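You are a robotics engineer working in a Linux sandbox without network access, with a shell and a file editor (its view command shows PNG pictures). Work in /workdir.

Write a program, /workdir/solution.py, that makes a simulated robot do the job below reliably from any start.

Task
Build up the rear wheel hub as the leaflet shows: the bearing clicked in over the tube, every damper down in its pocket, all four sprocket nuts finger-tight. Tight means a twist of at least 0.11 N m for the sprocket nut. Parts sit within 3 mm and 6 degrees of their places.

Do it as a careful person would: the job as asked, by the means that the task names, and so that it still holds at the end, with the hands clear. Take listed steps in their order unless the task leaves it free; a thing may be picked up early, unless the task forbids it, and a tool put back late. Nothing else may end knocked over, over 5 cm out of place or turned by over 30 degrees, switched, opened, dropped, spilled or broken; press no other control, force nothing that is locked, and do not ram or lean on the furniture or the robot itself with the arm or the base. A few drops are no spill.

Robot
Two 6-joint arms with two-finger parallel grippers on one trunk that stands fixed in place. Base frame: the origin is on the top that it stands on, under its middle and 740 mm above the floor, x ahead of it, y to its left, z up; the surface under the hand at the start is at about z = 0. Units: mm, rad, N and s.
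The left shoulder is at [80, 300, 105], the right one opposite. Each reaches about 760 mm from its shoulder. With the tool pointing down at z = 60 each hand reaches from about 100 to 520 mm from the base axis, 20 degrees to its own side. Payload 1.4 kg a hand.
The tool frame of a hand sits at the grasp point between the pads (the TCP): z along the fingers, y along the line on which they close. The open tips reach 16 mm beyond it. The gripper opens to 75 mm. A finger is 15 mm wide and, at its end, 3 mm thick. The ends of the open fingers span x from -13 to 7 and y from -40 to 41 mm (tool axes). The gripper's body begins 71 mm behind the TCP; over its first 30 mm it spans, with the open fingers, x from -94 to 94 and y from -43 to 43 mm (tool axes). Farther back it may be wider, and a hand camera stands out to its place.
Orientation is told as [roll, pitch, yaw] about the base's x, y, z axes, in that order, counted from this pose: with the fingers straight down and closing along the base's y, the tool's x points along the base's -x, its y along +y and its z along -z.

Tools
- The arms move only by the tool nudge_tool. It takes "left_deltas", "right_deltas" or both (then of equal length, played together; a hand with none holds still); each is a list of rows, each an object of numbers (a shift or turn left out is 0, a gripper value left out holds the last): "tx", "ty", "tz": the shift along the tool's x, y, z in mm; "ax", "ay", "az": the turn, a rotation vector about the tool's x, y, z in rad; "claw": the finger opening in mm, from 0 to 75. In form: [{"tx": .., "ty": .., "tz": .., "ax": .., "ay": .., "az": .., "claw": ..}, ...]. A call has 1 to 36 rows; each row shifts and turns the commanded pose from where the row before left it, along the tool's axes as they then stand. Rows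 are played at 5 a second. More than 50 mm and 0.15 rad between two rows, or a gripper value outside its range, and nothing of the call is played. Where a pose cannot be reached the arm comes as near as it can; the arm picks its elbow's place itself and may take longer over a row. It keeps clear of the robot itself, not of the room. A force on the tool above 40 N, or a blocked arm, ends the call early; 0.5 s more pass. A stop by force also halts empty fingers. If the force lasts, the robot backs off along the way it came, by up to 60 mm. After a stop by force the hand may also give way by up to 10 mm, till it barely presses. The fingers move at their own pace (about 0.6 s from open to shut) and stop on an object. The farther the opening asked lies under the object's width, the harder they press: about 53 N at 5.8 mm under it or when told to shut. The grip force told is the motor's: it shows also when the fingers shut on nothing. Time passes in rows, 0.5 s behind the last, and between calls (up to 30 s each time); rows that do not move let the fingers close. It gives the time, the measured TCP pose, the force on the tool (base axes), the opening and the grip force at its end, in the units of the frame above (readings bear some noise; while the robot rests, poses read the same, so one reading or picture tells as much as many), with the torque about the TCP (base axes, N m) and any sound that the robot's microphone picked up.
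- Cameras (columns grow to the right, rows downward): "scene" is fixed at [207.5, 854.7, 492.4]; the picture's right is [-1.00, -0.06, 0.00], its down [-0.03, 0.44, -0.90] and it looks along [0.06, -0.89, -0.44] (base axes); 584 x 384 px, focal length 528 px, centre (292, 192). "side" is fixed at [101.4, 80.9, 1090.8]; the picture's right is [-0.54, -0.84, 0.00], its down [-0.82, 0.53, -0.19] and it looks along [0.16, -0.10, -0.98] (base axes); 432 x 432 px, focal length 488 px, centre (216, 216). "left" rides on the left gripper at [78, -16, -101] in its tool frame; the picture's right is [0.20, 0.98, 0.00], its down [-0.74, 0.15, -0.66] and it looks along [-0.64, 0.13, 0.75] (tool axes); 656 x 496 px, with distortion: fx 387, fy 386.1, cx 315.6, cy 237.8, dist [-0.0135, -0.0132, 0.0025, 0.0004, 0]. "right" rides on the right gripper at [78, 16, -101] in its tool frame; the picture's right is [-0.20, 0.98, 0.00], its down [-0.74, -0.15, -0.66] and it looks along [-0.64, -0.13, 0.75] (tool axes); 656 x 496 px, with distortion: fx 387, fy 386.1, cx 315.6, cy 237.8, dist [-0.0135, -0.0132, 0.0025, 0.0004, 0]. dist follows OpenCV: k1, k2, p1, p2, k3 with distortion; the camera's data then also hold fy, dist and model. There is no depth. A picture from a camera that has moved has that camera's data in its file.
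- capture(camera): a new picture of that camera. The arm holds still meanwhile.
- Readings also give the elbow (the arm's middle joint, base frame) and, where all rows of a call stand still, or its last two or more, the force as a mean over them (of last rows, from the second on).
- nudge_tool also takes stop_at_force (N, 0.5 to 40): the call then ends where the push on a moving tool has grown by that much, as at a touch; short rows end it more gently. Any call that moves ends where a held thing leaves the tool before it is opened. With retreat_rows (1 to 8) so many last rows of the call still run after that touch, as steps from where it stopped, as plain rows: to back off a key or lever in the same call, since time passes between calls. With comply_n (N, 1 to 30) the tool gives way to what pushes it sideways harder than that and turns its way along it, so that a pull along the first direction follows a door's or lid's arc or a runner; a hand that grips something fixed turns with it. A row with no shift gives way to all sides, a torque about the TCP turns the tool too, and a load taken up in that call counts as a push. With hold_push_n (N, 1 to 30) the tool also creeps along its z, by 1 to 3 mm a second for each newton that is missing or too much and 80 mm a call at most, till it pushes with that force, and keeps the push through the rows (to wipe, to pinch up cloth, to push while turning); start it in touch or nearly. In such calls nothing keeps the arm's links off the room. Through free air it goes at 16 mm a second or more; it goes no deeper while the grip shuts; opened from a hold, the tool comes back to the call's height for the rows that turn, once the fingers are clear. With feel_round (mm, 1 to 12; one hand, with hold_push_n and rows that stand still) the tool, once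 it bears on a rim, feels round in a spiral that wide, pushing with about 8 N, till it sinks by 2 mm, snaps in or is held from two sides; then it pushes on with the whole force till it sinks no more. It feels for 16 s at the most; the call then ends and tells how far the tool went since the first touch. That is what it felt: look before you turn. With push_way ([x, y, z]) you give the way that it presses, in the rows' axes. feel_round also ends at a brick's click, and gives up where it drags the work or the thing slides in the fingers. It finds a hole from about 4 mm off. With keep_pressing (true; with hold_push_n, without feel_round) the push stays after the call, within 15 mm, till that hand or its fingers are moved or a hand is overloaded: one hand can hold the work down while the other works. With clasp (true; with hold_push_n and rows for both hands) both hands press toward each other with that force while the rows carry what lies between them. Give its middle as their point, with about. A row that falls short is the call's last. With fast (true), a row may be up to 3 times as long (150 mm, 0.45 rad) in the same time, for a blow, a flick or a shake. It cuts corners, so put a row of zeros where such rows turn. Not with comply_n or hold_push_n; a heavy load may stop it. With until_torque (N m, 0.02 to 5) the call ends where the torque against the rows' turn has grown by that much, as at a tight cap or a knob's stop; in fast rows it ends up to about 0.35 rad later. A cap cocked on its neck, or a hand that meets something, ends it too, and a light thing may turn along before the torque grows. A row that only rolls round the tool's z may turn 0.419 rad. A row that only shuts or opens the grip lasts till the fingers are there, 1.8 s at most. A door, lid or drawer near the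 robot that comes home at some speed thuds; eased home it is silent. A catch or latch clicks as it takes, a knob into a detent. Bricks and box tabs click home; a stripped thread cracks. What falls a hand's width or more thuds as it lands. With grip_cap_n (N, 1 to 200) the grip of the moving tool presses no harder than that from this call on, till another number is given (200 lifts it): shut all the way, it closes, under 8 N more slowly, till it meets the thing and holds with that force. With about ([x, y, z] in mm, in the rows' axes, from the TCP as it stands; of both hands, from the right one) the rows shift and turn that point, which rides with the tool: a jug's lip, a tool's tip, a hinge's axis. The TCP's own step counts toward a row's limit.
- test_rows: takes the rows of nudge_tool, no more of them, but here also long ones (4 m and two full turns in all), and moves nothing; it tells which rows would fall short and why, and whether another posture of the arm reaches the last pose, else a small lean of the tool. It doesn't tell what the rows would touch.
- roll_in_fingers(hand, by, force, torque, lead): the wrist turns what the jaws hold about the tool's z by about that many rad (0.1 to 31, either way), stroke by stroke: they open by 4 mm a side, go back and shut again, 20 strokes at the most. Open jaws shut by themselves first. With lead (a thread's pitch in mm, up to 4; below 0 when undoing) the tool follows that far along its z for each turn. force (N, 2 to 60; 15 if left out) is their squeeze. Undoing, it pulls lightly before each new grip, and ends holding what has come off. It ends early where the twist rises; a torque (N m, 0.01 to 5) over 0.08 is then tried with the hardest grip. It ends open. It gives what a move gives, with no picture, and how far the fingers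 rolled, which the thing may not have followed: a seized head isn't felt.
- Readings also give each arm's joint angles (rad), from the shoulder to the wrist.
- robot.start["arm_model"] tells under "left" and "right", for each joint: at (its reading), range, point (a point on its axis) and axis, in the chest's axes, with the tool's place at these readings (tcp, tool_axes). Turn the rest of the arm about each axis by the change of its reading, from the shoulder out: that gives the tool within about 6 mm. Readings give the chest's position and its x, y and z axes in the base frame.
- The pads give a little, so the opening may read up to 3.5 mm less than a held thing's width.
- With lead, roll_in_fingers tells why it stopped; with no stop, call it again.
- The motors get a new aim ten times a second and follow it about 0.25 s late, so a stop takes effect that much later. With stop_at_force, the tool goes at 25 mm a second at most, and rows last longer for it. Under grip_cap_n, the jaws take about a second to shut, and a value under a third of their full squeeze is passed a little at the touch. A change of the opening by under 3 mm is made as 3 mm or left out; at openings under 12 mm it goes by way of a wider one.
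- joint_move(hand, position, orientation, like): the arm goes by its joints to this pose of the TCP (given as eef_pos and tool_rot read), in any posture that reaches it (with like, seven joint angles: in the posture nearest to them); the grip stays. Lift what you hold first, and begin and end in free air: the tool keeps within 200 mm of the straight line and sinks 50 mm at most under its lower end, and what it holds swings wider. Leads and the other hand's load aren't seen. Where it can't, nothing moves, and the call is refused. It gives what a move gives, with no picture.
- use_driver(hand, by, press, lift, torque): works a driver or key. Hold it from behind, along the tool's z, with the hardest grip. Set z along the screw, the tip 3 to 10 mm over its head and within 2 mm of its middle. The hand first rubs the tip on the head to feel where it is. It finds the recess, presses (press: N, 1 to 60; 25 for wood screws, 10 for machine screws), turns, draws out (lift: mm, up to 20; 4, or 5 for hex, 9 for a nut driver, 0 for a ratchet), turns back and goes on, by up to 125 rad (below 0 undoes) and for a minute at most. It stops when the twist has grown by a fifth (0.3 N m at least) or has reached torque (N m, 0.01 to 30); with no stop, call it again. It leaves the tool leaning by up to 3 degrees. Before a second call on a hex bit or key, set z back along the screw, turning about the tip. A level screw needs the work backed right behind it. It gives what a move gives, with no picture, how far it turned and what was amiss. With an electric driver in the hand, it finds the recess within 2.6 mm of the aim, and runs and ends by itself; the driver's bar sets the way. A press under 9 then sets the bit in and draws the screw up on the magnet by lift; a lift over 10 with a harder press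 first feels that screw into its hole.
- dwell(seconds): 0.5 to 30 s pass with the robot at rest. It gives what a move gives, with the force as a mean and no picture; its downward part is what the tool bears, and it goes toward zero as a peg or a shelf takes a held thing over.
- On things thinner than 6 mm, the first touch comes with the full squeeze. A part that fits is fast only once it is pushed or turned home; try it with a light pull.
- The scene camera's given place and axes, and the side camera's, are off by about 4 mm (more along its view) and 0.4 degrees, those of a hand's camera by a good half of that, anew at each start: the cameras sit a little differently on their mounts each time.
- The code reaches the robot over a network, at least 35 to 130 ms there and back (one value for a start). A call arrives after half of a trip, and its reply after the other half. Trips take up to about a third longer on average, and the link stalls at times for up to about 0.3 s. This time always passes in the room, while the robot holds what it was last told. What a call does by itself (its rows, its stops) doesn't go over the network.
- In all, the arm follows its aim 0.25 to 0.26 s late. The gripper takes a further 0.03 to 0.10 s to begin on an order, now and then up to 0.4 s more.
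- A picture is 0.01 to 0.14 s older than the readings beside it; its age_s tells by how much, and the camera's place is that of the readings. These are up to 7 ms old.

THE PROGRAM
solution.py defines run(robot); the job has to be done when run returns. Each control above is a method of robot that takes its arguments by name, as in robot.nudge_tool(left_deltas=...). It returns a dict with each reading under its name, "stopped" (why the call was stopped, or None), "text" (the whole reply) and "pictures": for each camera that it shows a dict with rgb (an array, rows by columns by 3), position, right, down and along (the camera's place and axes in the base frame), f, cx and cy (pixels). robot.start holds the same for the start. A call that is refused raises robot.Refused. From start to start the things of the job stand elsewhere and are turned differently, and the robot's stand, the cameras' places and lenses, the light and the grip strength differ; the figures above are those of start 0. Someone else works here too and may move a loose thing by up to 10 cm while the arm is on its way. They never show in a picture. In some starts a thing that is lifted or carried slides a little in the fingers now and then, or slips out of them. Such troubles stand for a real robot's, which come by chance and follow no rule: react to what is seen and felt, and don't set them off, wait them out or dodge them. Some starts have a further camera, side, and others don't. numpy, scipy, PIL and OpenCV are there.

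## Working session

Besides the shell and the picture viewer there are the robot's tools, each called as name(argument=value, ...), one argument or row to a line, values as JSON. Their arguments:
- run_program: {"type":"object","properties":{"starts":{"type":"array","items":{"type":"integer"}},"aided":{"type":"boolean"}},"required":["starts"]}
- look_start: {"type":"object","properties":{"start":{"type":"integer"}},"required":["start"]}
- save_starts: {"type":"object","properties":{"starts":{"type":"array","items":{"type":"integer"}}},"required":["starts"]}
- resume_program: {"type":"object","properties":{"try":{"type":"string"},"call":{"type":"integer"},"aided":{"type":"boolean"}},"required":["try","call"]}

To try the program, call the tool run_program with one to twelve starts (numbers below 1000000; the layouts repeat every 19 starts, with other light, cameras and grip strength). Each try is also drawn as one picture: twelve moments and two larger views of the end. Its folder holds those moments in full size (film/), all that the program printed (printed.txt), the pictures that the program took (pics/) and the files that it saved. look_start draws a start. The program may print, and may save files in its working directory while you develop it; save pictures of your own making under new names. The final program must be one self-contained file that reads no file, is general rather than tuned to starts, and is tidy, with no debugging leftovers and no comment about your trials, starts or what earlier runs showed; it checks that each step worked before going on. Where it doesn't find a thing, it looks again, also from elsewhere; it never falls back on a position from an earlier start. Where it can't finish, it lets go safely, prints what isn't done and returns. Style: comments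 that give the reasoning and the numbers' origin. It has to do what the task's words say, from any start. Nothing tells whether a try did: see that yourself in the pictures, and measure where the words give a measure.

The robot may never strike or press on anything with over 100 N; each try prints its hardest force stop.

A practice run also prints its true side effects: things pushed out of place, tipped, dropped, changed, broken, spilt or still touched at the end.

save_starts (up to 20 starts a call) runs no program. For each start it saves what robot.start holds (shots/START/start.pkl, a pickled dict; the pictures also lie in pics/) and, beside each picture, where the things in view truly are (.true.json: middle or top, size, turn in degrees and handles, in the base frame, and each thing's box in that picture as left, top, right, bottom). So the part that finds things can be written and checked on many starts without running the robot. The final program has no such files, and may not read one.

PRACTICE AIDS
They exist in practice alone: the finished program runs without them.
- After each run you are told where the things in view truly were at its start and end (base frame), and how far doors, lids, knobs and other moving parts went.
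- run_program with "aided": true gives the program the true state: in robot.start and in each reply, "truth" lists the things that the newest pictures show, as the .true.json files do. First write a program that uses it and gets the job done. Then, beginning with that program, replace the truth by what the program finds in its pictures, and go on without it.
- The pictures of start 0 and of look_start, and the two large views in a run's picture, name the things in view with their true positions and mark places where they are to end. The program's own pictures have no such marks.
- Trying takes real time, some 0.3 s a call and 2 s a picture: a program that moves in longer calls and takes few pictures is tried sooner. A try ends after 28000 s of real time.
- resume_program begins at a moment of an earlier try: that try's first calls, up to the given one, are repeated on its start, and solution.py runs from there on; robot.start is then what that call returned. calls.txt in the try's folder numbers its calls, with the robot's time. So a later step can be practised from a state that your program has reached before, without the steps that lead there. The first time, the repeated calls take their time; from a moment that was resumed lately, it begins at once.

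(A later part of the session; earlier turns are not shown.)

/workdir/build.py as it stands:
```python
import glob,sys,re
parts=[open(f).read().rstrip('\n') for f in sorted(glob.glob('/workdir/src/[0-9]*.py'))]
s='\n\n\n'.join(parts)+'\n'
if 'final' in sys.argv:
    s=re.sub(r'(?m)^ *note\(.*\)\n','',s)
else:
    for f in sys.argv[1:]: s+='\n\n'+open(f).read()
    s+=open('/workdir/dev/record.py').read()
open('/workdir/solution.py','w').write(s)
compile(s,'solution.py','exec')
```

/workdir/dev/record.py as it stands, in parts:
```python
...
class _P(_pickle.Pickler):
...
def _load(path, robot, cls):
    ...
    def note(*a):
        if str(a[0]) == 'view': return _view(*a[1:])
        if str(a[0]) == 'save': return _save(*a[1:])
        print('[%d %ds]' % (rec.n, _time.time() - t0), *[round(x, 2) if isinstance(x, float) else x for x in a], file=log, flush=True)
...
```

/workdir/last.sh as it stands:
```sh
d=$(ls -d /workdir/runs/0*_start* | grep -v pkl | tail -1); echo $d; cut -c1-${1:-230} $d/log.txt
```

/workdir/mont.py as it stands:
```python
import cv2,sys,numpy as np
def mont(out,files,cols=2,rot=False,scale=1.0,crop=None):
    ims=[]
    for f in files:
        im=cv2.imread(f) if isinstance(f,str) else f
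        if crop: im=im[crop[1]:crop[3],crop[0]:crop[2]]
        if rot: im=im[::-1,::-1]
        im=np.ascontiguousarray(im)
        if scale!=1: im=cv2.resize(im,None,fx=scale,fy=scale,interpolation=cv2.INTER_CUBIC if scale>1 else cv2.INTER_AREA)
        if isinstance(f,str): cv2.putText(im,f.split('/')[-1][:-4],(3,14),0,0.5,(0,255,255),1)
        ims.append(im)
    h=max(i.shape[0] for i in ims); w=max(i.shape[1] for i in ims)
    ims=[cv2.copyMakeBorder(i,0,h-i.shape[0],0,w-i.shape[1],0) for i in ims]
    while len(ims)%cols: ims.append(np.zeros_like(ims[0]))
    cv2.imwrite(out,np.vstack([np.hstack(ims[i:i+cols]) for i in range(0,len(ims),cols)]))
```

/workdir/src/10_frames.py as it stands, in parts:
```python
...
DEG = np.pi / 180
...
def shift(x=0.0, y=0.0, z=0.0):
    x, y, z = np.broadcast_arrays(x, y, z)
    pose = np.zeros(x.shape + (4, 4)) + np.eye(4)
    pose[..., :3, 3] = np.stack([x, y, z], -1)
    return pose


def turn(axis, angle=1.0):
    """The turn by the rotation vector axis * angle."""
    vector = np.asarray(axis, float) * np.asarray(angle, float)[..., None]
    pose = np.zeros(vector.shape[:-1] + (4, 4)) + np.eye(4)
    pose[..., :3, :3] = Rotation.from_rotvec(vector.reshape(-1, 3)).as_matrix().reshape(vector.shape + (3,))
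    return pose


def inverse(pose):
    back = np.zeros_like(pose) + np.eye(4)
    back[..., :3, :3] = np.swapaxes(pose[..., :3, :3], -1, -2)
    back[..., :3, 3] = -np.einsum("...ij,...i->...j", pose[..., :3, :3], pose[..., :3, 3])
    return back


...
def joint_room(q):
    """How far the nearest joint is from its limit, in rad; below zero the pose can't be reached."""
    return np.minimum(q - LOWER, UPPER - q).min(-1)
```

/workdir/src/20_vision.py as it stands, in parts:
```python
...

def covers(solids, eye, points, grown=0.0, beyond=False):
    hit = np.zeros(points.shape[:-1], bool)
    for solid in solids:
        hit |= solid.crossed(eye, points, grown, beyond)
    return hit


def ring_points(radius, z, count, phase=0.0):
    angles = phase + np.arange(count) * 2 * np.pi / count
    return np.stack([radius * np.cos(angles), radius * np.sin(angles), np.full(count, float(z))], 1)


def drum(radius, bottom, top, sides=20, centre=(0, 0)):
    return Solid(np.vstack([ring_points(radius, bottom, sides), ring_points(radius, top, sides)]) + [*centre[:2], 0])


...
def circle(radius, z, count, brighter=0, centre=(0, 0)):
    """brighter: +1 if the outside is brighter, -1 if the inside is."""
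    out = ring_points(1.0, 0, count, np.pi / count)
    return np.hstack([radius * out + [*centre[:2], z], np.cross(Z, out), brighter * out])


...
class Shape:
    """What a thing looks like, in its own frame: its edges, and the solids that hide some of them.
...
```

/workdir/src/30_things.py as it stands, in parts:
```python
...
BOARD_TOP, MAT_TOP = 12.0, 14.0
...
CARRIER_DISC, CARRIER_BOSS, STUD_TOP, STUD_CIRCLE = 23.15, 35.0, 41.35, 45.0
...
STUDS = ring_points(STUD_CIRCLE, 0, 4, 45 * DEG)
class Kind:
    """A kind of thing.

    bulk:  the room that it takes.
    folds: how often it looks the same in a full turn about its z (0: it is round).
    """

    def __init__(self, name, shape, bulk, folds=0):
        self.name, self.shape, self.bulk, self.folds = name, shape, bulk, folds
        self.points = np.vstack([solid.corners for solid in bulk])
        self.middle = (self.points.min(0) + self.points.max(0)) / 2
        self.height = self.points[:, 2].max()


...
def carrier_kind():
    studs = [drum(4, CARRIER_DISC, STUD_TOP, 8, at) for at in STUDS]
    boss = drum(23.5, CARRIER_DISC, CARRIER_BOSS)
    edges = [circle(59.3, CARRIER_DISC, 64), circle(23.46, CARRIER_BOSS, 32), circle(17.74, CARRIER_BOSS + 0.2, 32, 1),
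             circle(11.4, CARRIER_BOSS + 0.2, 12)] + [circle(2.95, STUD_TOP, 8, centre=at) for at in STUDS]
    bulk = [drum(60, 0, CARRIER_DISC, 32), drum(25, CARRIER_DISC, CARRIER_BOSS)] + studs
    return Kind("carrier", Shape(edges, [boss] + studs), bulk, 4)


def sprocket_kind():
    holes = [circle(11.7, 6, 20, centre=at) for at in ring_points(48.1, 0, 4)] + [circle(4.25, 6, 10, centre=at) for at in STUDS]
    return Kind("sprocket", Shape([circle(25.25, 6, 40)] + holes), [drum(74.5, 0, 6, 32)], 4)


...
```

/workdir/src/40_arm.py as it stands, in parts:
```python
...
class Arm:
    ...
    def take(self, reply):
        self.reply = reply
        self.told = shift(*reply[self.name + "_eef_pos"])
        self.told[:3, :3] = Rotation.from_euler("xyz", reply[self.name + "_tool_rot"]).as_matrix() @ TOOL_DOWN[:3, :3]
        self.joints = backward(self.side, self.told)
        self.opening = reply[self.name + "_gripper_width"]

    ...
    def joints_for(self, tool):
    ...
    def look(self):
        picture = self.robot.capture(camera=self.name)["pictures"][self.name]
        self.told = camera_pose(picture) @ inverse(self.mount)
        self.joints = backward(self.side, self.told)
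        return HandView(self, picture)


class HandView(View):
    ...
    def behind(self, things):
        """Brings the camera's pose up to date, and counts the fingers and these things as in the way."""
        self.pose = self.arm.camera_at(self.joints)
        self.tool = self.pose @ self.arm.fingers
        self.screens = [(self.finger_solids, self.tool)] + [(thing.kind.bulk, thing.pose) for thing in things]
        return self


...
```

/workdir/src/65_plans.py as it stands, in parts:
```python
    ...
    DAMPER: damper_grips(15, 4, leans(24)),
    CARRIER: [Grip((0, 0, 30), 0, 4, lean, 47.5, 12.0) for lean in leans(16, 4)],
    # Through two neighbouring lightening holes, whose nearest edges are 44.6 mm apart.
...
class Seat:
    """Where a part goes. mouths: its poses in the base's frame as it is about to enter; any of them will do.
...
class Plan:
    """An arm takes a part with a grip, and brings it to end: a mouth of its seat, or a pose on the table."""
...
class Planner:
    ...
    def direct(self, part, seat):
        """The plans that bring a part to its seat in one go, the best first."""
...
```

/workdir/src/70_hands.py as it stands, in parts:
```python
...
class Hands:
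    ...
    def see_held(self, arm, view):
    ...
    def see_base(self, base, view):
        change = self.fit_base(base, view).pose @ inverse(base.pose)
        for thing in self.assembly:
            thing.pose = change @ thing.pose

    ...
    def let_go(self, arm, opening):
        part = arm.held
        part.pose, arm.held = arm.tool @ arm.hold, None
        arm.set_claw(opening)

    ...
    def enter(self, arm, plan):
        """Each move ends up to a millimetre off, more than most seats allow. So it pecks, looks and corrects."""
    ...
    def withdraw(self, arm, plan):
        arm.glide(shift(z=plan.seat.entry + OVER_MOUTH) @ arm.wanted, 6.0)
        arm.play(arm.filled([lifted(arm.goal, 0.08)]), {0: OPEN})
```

View /workdir/v/a.png

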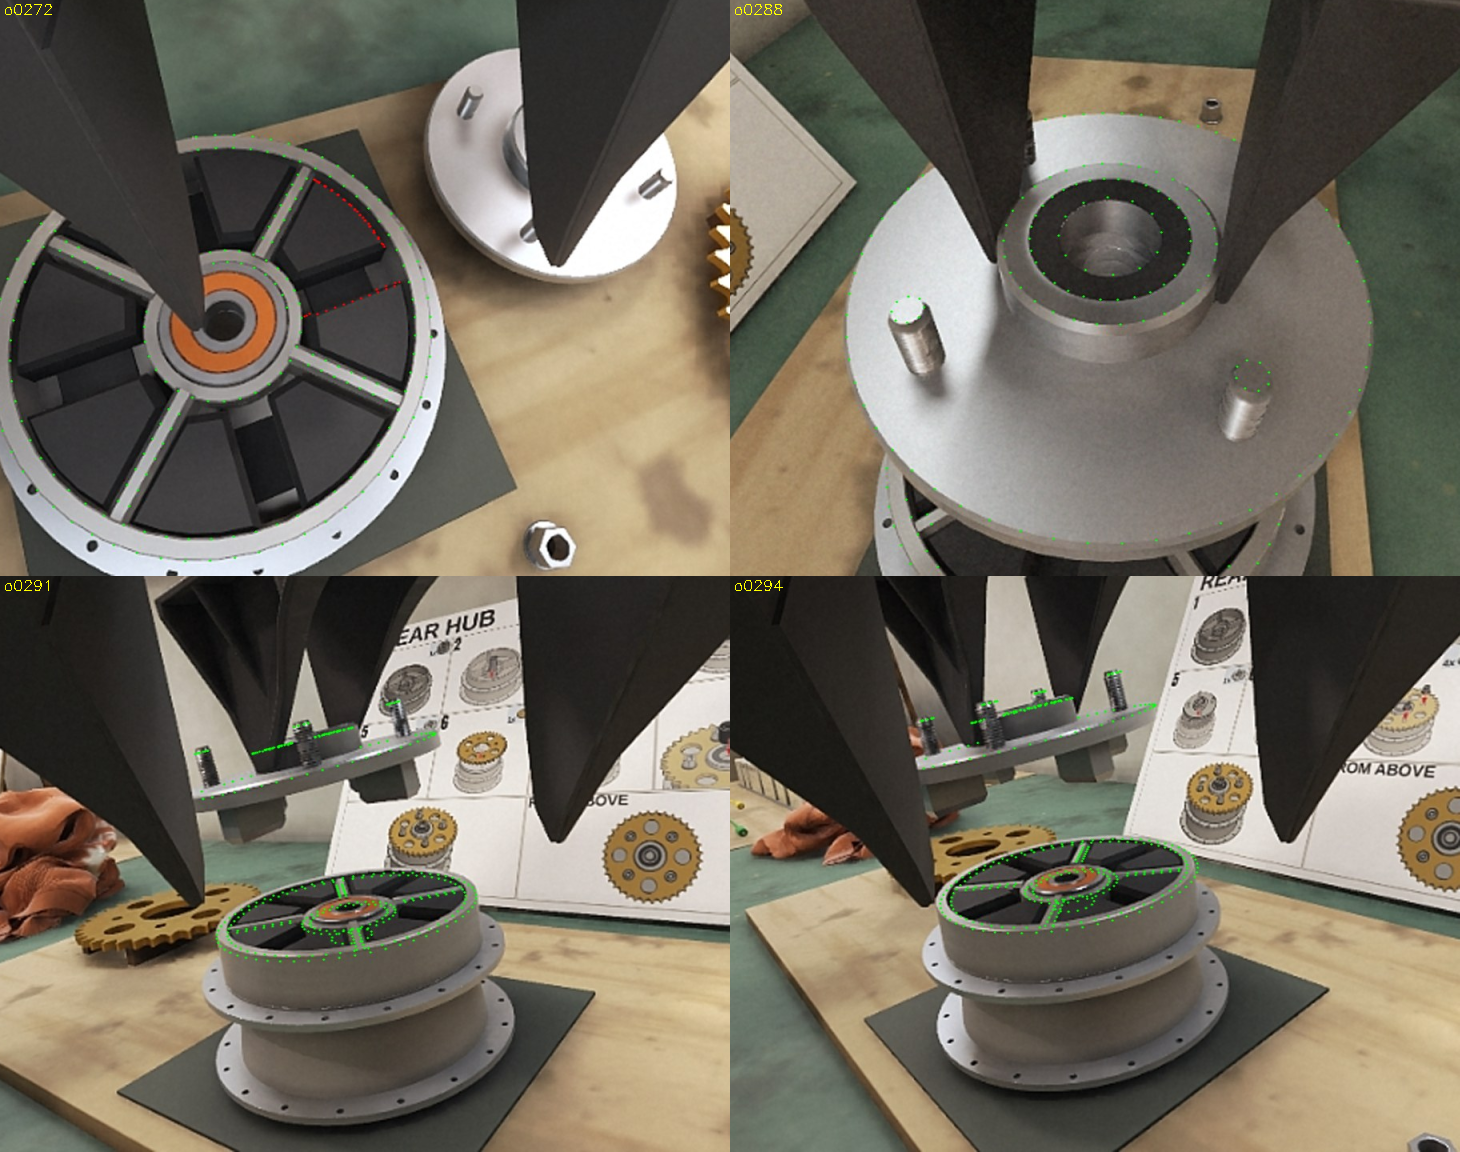

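```bash
cd /workdir
python3 - <<'E'
s=open('src/65_plans.py').read()
s=s.replace("lean, 47.5, 12.0)","lean, 50.0)")
open('src/65_plans.py','w').write(s)
s=open('src/20_vision.py').read()
s=s.replace('''def covers(''','''class Plate:
    """A round plate with round holes (x, y, radius), for telling what it hides."""

    def __init__(self, radius, thickness, holes):
        self.radius, self.thickness, self.holes = radius, thickness, np.array(holes)

    def crossed(self, eye, points, grown=0.0, beyond=False):
        rays = points - eye
        along = np.stack([(z - eye[2]) / np.minimum(rays[..., 2], -1e-6) for z in (0, self.thickness)])
        at = eye[:2] + along[..., None] * rays[..., :2]
        through = (np.linalg.norm(at[..., None, :] - self.holes[:, :2], axis=-1) < self.holes[:, 2] - grown).all(0).any(-1)
        return (np.linalg.norm(at, axis=-1) < self.radius + grown).any(0) & ~through & (beyond | (along[0] < 1.01))


def covers(''',1)
open('src/20_vision.py','w').write(s)
s=open('src/30_things.py').read()
s=s.replace('''    folds: how often it looks the same in a full turn about its z (0: it is round).
    """

    def __init__(self, name, shape, bulk, folds=0):
        self.name, self.shape, self.bulk, self.folds = name, shape, bulk, folds''','''    folds: how often it looks the same in a full turn about its z (0: it is round).
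    screen: what of it hides other things, if not all its bulk.
    """

    def __init__(self, name, shape, bulk, folds=0, screen=None):
        self.name, self.shape, self.bulk, self.folds, self.screen = name, shape, bulk, folds, screen or bulk''')
s=s.replace('''    return Kind("carrier", Shape(edges, [boss] + studs), bulk, 4)''','''    return Kind("carrier", Shape(edges, [boss] + studs), bulk, 4, [drum(60, 17, CARRIER_DISC, 32)] + bulk[1:])''')
s=s.replace('''    holes = [circle(11.7, 6, 20, centre=at) for at in ring_points(48.1, 0, 4)] + [circle(4.25, 6, 10, centre=at) for at in STUDS]
    return Kind("sprocket", Shape([circle(25.25, 6, 40)] + holes), [drum(74.5, 0, 6, 32)], 4)''','''    holes = [(0, 0, 25.25)] + [(x, y, 11.7) for x, y, _ in ring_points(48.1, 0, 4)] + [(x, y, 4.25) for x, y, _ in STUDS]
    edges = [circle(radius, 6, int(4 + 1.44 * radius), centre=(x, y)) for x, y, radius in holes]
    return Kind("sprocket", Shape(edges), [drum(74.5, 0, 6, 32)], 4, [Plate(74.5, 6, holes)])''')
open('src/30_things.py','w').write(s)
s=open('src/40_arm.py').read()
s=s.replace("[(thing.kind.bulk, thing.pose) for thing in things]","[(thing.kind.screen, thing.pose) for thing in things]")
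open('src/40_arm.py','w').write(s)
E
cat > dev/e3.py <<'E'
def rnd(z): return shift(z=z) @ turn(Z, np.arange(24) * 15 * DEG)
def four(z): return shift(z=z) @ turn(Z, np.arange(4) * 90 * DEG)
def run(robot):
    H = _load('/workdir/runs/020_start2/carrier_taken.ck', robot, Hands)
    of = lambda k: [t for t in H.room.things if t.kind is k and t not in H.assembly]
    arm = H.arms[1]; part = H.carrier; seat = Seat(H.hub, four(68), 14, 15, 3)
    q = arm.joints_for(H.hub.pose @ seat.mouths @ inverse(arm.hold))
    plan = Plan(0, arm, None, None, seat.mouths[(joint_room(q) - .03 * abs(q[:, 5])).argmax()], seat)
    H.enter(arm, plan); H.let_go(arm, 58); H.withdraw(arm, plan)
    part.pose = H.hub.pose @ shift(z=-15) @ plan.end; part.level = MAT_TOP + 53; H.assembly.append(part)
    v = arm.look(); H.see_base(part, v); note('save', H, 'carrier_in')
    part = H.sprocket; seat = Seat(H.carrier, four(STUD_TOP), 16, 18.2, 1.5)
    plan = H.planner.direct(part, seat)[0]; arm = plan.arm
    note('PLAN', part.kind.name, arm.name, plan.grip.lean / DEG, plan.cost, plan.grip.tool)
    H.take(part, plan); H.see_held(arm, arm.look()); note('save', H, 'sprocket_taken')
    H.enter(arm, plan); H.let_go(arm, 54); H.withdraw(arm, plan)
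    part.pose = H.carrier.pose @ shift(z=-18.2) @ plan.end; part.level = H.carrier.level + CARRIER_DISC; H.assembly.append(part)
    v = arm.look(); H.see_base(part, v); note('save', H, 'sprocket_in')
E
python3 build.py dev/e3.py
```

```text
(no output)
```

resume_program(
  try="020_start2",
  call=285,
)

```text
start 2: the program ran to its end; ended at 358 s after 46 calls; force stops 0; side effects: none; picture: runs/021_start2/film.png
truly, at the start (base frame, mm): long distance tube middle [158.0, 65.0, 22.0], turned -9.0 degrees; black rubber damper middle [431.0, -15.0, 22.0], turned 162.0 degrees; black rubber damper middle [448.0, -117.0, 22.0], turned -152.0 degrees; black rubber damper middle [445.0, -228.0, 22.0], turned 149.0 degrees; black rubber damper middle [307.0, -295.0, 22.0], turned -122.0 degrees; sprocket carrier middle [280.0, 220.0, 33.0], turned -90.0 degrees; gold sprocket middle [392.0, 332.0, 29.0], turned -90.0 degrees; short black axle collar middle [223.0, -241.0, 24.0], turned -22.0 degrees; orange wheel bearing middle [127.0, -122.0, 6.0], turned -49.0 degrees; sprocket nut middle [323.0, -109.0, 19.0], turned 165.0 degrees; sprocket nut middle [422.0, 146.0, 19.0], turned 130.0 degrees; sprocket nut middle [119.0, -3.0, 7.0], turned -15.0 degrees; sprocket nut middle [299.0, -231.0, 19.0], turned 25.0 degrees; rear wheel hub middle [315.0, 60.0, 49.0], turned -90.0 degrees; hub parts board middle [350.0, 60.0, 13.0], turned -90.0 degrees; hub leaflet middle [628.0, 82.0, 133.0], turned -90.0 degrees
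truly, at the end (base frame, mm): black rubber damper middle [276.0, 61.0, 72.0], turned 179.0 degrees; black rubber damper middle [316.0, 99.0, 72.0], turned 91.0 degrees; black rubber damper middle [355.0, 60.0, 72.0], turned 0.0 degrees; sprocket carrier middle [316.0, 62.0, 89.0], turned 180.0 degrees; gold sprocket middle [316.0, 62.0, 94.0], turned 179.0 degrees; short black axle collar middle [223.0, -241.0, 24.0], turned -22.0 degrees; sprocket nut middle [323.0, -109.0, 19.0], turned 165.0 degrees; sprocket nut middle [422.0, 146.0, 19.0], turned 130.0 degrees; sprocket nut middle [119.0, -3.0, 7.0], turned -15.0 degrees; sprocket nut middle [299.0, -231.0, 19.0], turned 25.0 degrees; rear wheel hub middle [315.0, 60.0, 49.0], turned -90.0 degrees; hub parts board middle [350.0, 60.0, 13.0], turned -90.0 degrees; hub leaflet middle [628.0, 82.0, 133.0], turned -90.0 degrees
```

```bash
cd /workdir; ./last.sh 200 | grep -v 'mean force: [^/]*$'
```

```text
/workdir/runs/021_start2
[288 8s]   held carrier 0.72 105 [389.26   0.74] [ 0.1   0.16 -0.07  0.13 -0.09 -0.08]
[288 8s]   base hub 0.77 16 [0.01 0.   0.   1.79 1.28 0.24]
[290 11s]   held carrier 0.73 106 [372.09   0.73] [-0.05  0.04 -0.12 -0.02  0.09  0.08]
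[290 11s]   base hub 0.82 19 [ 0.01 -0.01 -0.01 -0.03  0.52  0.19]
[292 16s]   held carrier 0.73 105 [364.76   0.72] [-0.01 -0.05  0.14 -0.04 -0.    0.03]
[292 16s]   base hub 0.87 13 [ 0.03  0.02  0.   -0.16 -1.08 -0.14]
[292 16s]    stands [-0.49  0.04 -0.32  0.78  0.75 -4.51] lag [-1.88 -2.29  1.18] [2.6, -3.0, 0.3]
[294 24s]   held carrier 0.74 107 [368.34   0.72] [ 0.03  0.04 -0.05  0.03 -0.01 -0.05]
[294 24s]   base hub 0.74 15 [ 0.03  0.   -0.    0.15 -0.79  0.21]
[294 24s]    stands [ -0.34   0.19  -0.28  -0.17   1.31 -13.69] lag [-2.46 -1.54  0.3 ] [1.6, -2.6, 0.7]
[298 30s]   base carrier 0.78 121 [-0.19  0.08 -0.35 -0.3   0.27  1.28]
[298 31s] checkpoint carrier_in
[298 31s] PLAN sprocket left -4.0 2.62 [[ 0.71  0.71 -0.05 24.89]
 [ 0.71 -0.71 -0.05 24.89]
 [-0.07  0.   -1.   16.45]
 [ 0.    0.    0.    1.  ]]
[301 38s]   see sprocket 0.95 147.37 [-0.    0.   -0.   -0.76 -0.79 -0.85]
[305 48s]   took sprocket 48.1 59.5 [-0.    0.   -0.   -0.04 -0.09  0.25] [-0.    0.    0.   -0.51 -0.09  0.48]
[306 52s]   lifted 47.4 [ 0.    0.01 -0.   -0.89  0.96 -1.97]
[307 54s]   held sprocket 0.28 27 [-7.52  0.39] [-0.48  1.06  0.28  0.48 -0.43  0.97]
[307 55s] checkpoint sprocket_taken
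[310 65s]   held sprocket 0.35 34 [26.5   0.44] [ 0.35  2.12 -0.74  3.96 -0.23  0.59]
[310 65s]   base carrier 0.69 36 [-0.02 -0.    0.06  1.97 -0.44  0.42]
[312 69s]   held sprocket 0.41 40 [29.71  0.45] [-0.16  0.9   0.08 -1.06 -0.02  0.44]
[312 70s]   base carrier 0.73 29 [ 0.   -0.01 -0.    0.1  -0.74  0.16]
[314 78s]   held sprocket 0.86 84 [239.28   0.78] [ 0.32  0.44  0.58 -3.03  0.78  1.57]
[314 78s]   base carrier 0.81 29 [-0.05 -0.11  0.   -0.09  1.25 -0.52]
[314 78s]    stands [-0.19  0.54 -0.63  2.44 -2.69  1.68] lag [-3.04 -0.06  7.94] [0.6, -3.3, 15.6]
[317 91s]   held sprocket 0.89 87 [246.51   0.79] [-0.04  0.3   0.07 -0.31  0.12  0.72]
[317 91s]   base carrier 0.79 31 [-0.11  0.17 -0.   -1.19  1.72  0.48]
[317 91s]    stands [-0.17  0.15 -0.68  2.56 -1.78  0.36] lag [-2.33 -0.48  8.03] [2.0, -2.5, 18.0]
[320 103s]   held sprocket 0.89 87 [251.3   0.8] [-0.04 -0.39  0.01 -0.16  0.   -0.  ]
[320 103s]   base carrier 0.78 32 [-0.24 -0.17 -0.   -1.66  2.1   0.69]
[320 103s]    stands [-0.31  0.11 -0.69  1.74 -0.89  0.28] lag [-1.95 -0.42  8.09] [2.2, -1.8, 16.3]
[322 117s]   held sprocket 0.91 89 [244.57   0.79] [-0.01  0.23  0.03 -0.   -0.    0.15]
[322 117s]   base carrier 0.79 33 [-0.31 -0.27  0.   -1.91  1.74  0.56]
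[322 117s]    stands [ 0.07  0.56 -1.06  1.44 -1.04 -0.09] lag [-2.37 -0.75  7.9 ] [1.3, -1.2, 14.7]
[325 126s]   held sprocket 0.88 86 [276.25   0.84] [-0.05 -0.07 -0.02 -0.01  0.01  0.  ]
[325 126s]   base carrier 0.77 69 [-0.17 -0.28 -0.32 -2.68  0.82  2.43]
[325 126s]    stands [ 0.41  0.98 -0.37  0.07  0.54 -7.79] lag [-3.36 -1.34  2.52] [-0.8, 1.8, -1.8]
[327 132s]   held sprocket 0.69 67 [193.86   0.71] [ 0.07  0.02  0.08  0.1  -0.03 -0.1 ]
[327 132s]   base carrier 0.81 74 [-0.21 -0.22 -0.27 -2.46  1.19  2.72]
[327 132s]    stands [  0.37   0.92  -0.47  -0.02   0.53 -17.51] lag [-3.14 -1.01  2.95] [0.5, -0.8, -0.7]
[331 139s]   base sprocket 0.7 111 [-0.15 -0.08 -0.54 -2.08  0.93  1.65]
[331 140s] checkpoint sprocket_in
[331 140s] end
```

```bash
cd /workdir; python3 - <<'E'
from mont import mont
mont('v/a.png',['runs/021_start2/o%04d.jpg'%n for n in (292,307,312,314,327,331)],cols=3,crop=(250,60,1062,780),scale=0.65)
E
```

```text
(no output)
```

View /workdir/v/a.png

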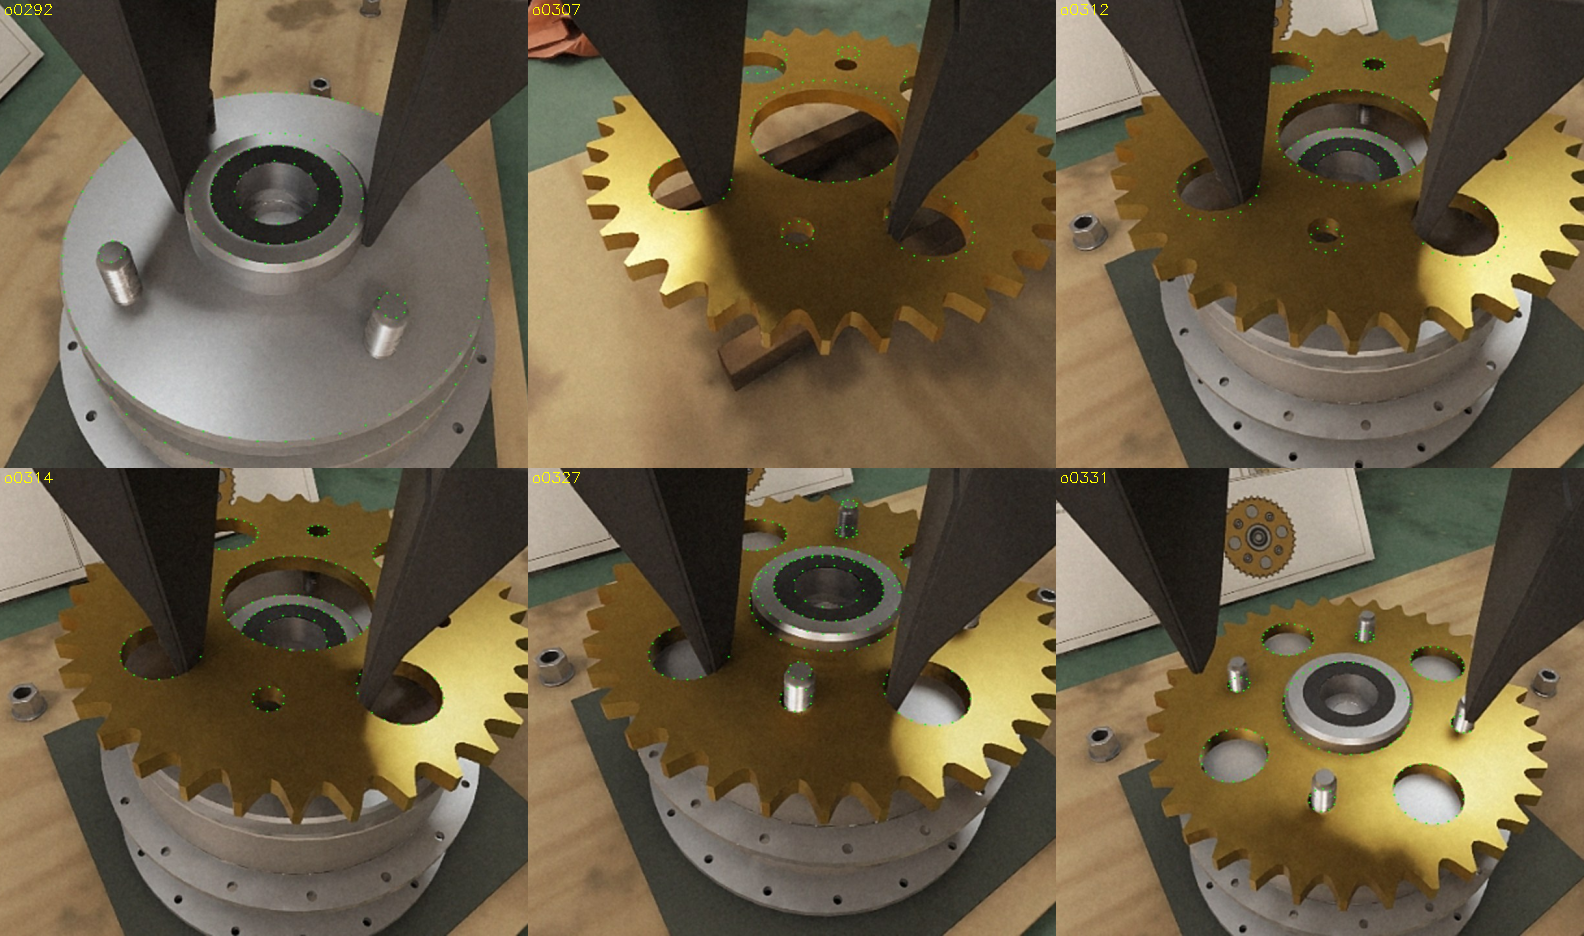

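```bash
cd /workdir && ls . src dev runs && wc -l src/*.py dev/*.py
```

```text
.:
ba1.py
ba2.py
ba3.py
base0.py
base1.py
build.py
dev
ef.py
em.py
em2.py
exp_cal.py
fg.py
fg2.py
fg3.py
last.sh
lib.py
mont.py
ov.py
pics
runs
sh1.py
sh2.py
shots
solution.py
src
start0
sv.py
t1.py
t2.py
t3.py
t4.py
t5.py
t6.py
t7.py
t8.py
t9.py
tr.py
v

dev:
collect.py
e1.py
e2.py
e3.py
record.py

runs:
002_start0
003_start0
003_start1
004_start0
004_start0_X.pkl
004_start1
004_start1_X.pkl
005_start0
006_start3
007_start23
007_start24
007_start25
007_start26
007_start27
007_start29
007_start31
007_start34
007_start35
007_start37
008_start2
009_start2
010_start2
011_start2
012_start2
013_start2
014_start2
015_start2
016_start2
017_start2
018_start2
019_start2
020_start2
021_start2
X2.pkl
X3.pkl
damper_g.pkl

src:
10_frames.py
20_vision.py
30_things.py
40_arm.py
50_landmarks.py
55_parts.py
60_room.py
65_plans.py
70_hands.py
  130 src/10_frames.py
  271 src/20_vision.py
  174 src/30_things.py
  215 src/40_arm.py
  164 src/50_landmarks.py
  197 src/55_parts.py
   67 src/60_room.py
  159 src/65_plans.py
  208 src/70_hands.py
   14 dev/collect.py
   12 dev/e1.py
   24 dev/e2.py
   18 dev/e3.py
   70 dev/record.py
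 1723 total
```

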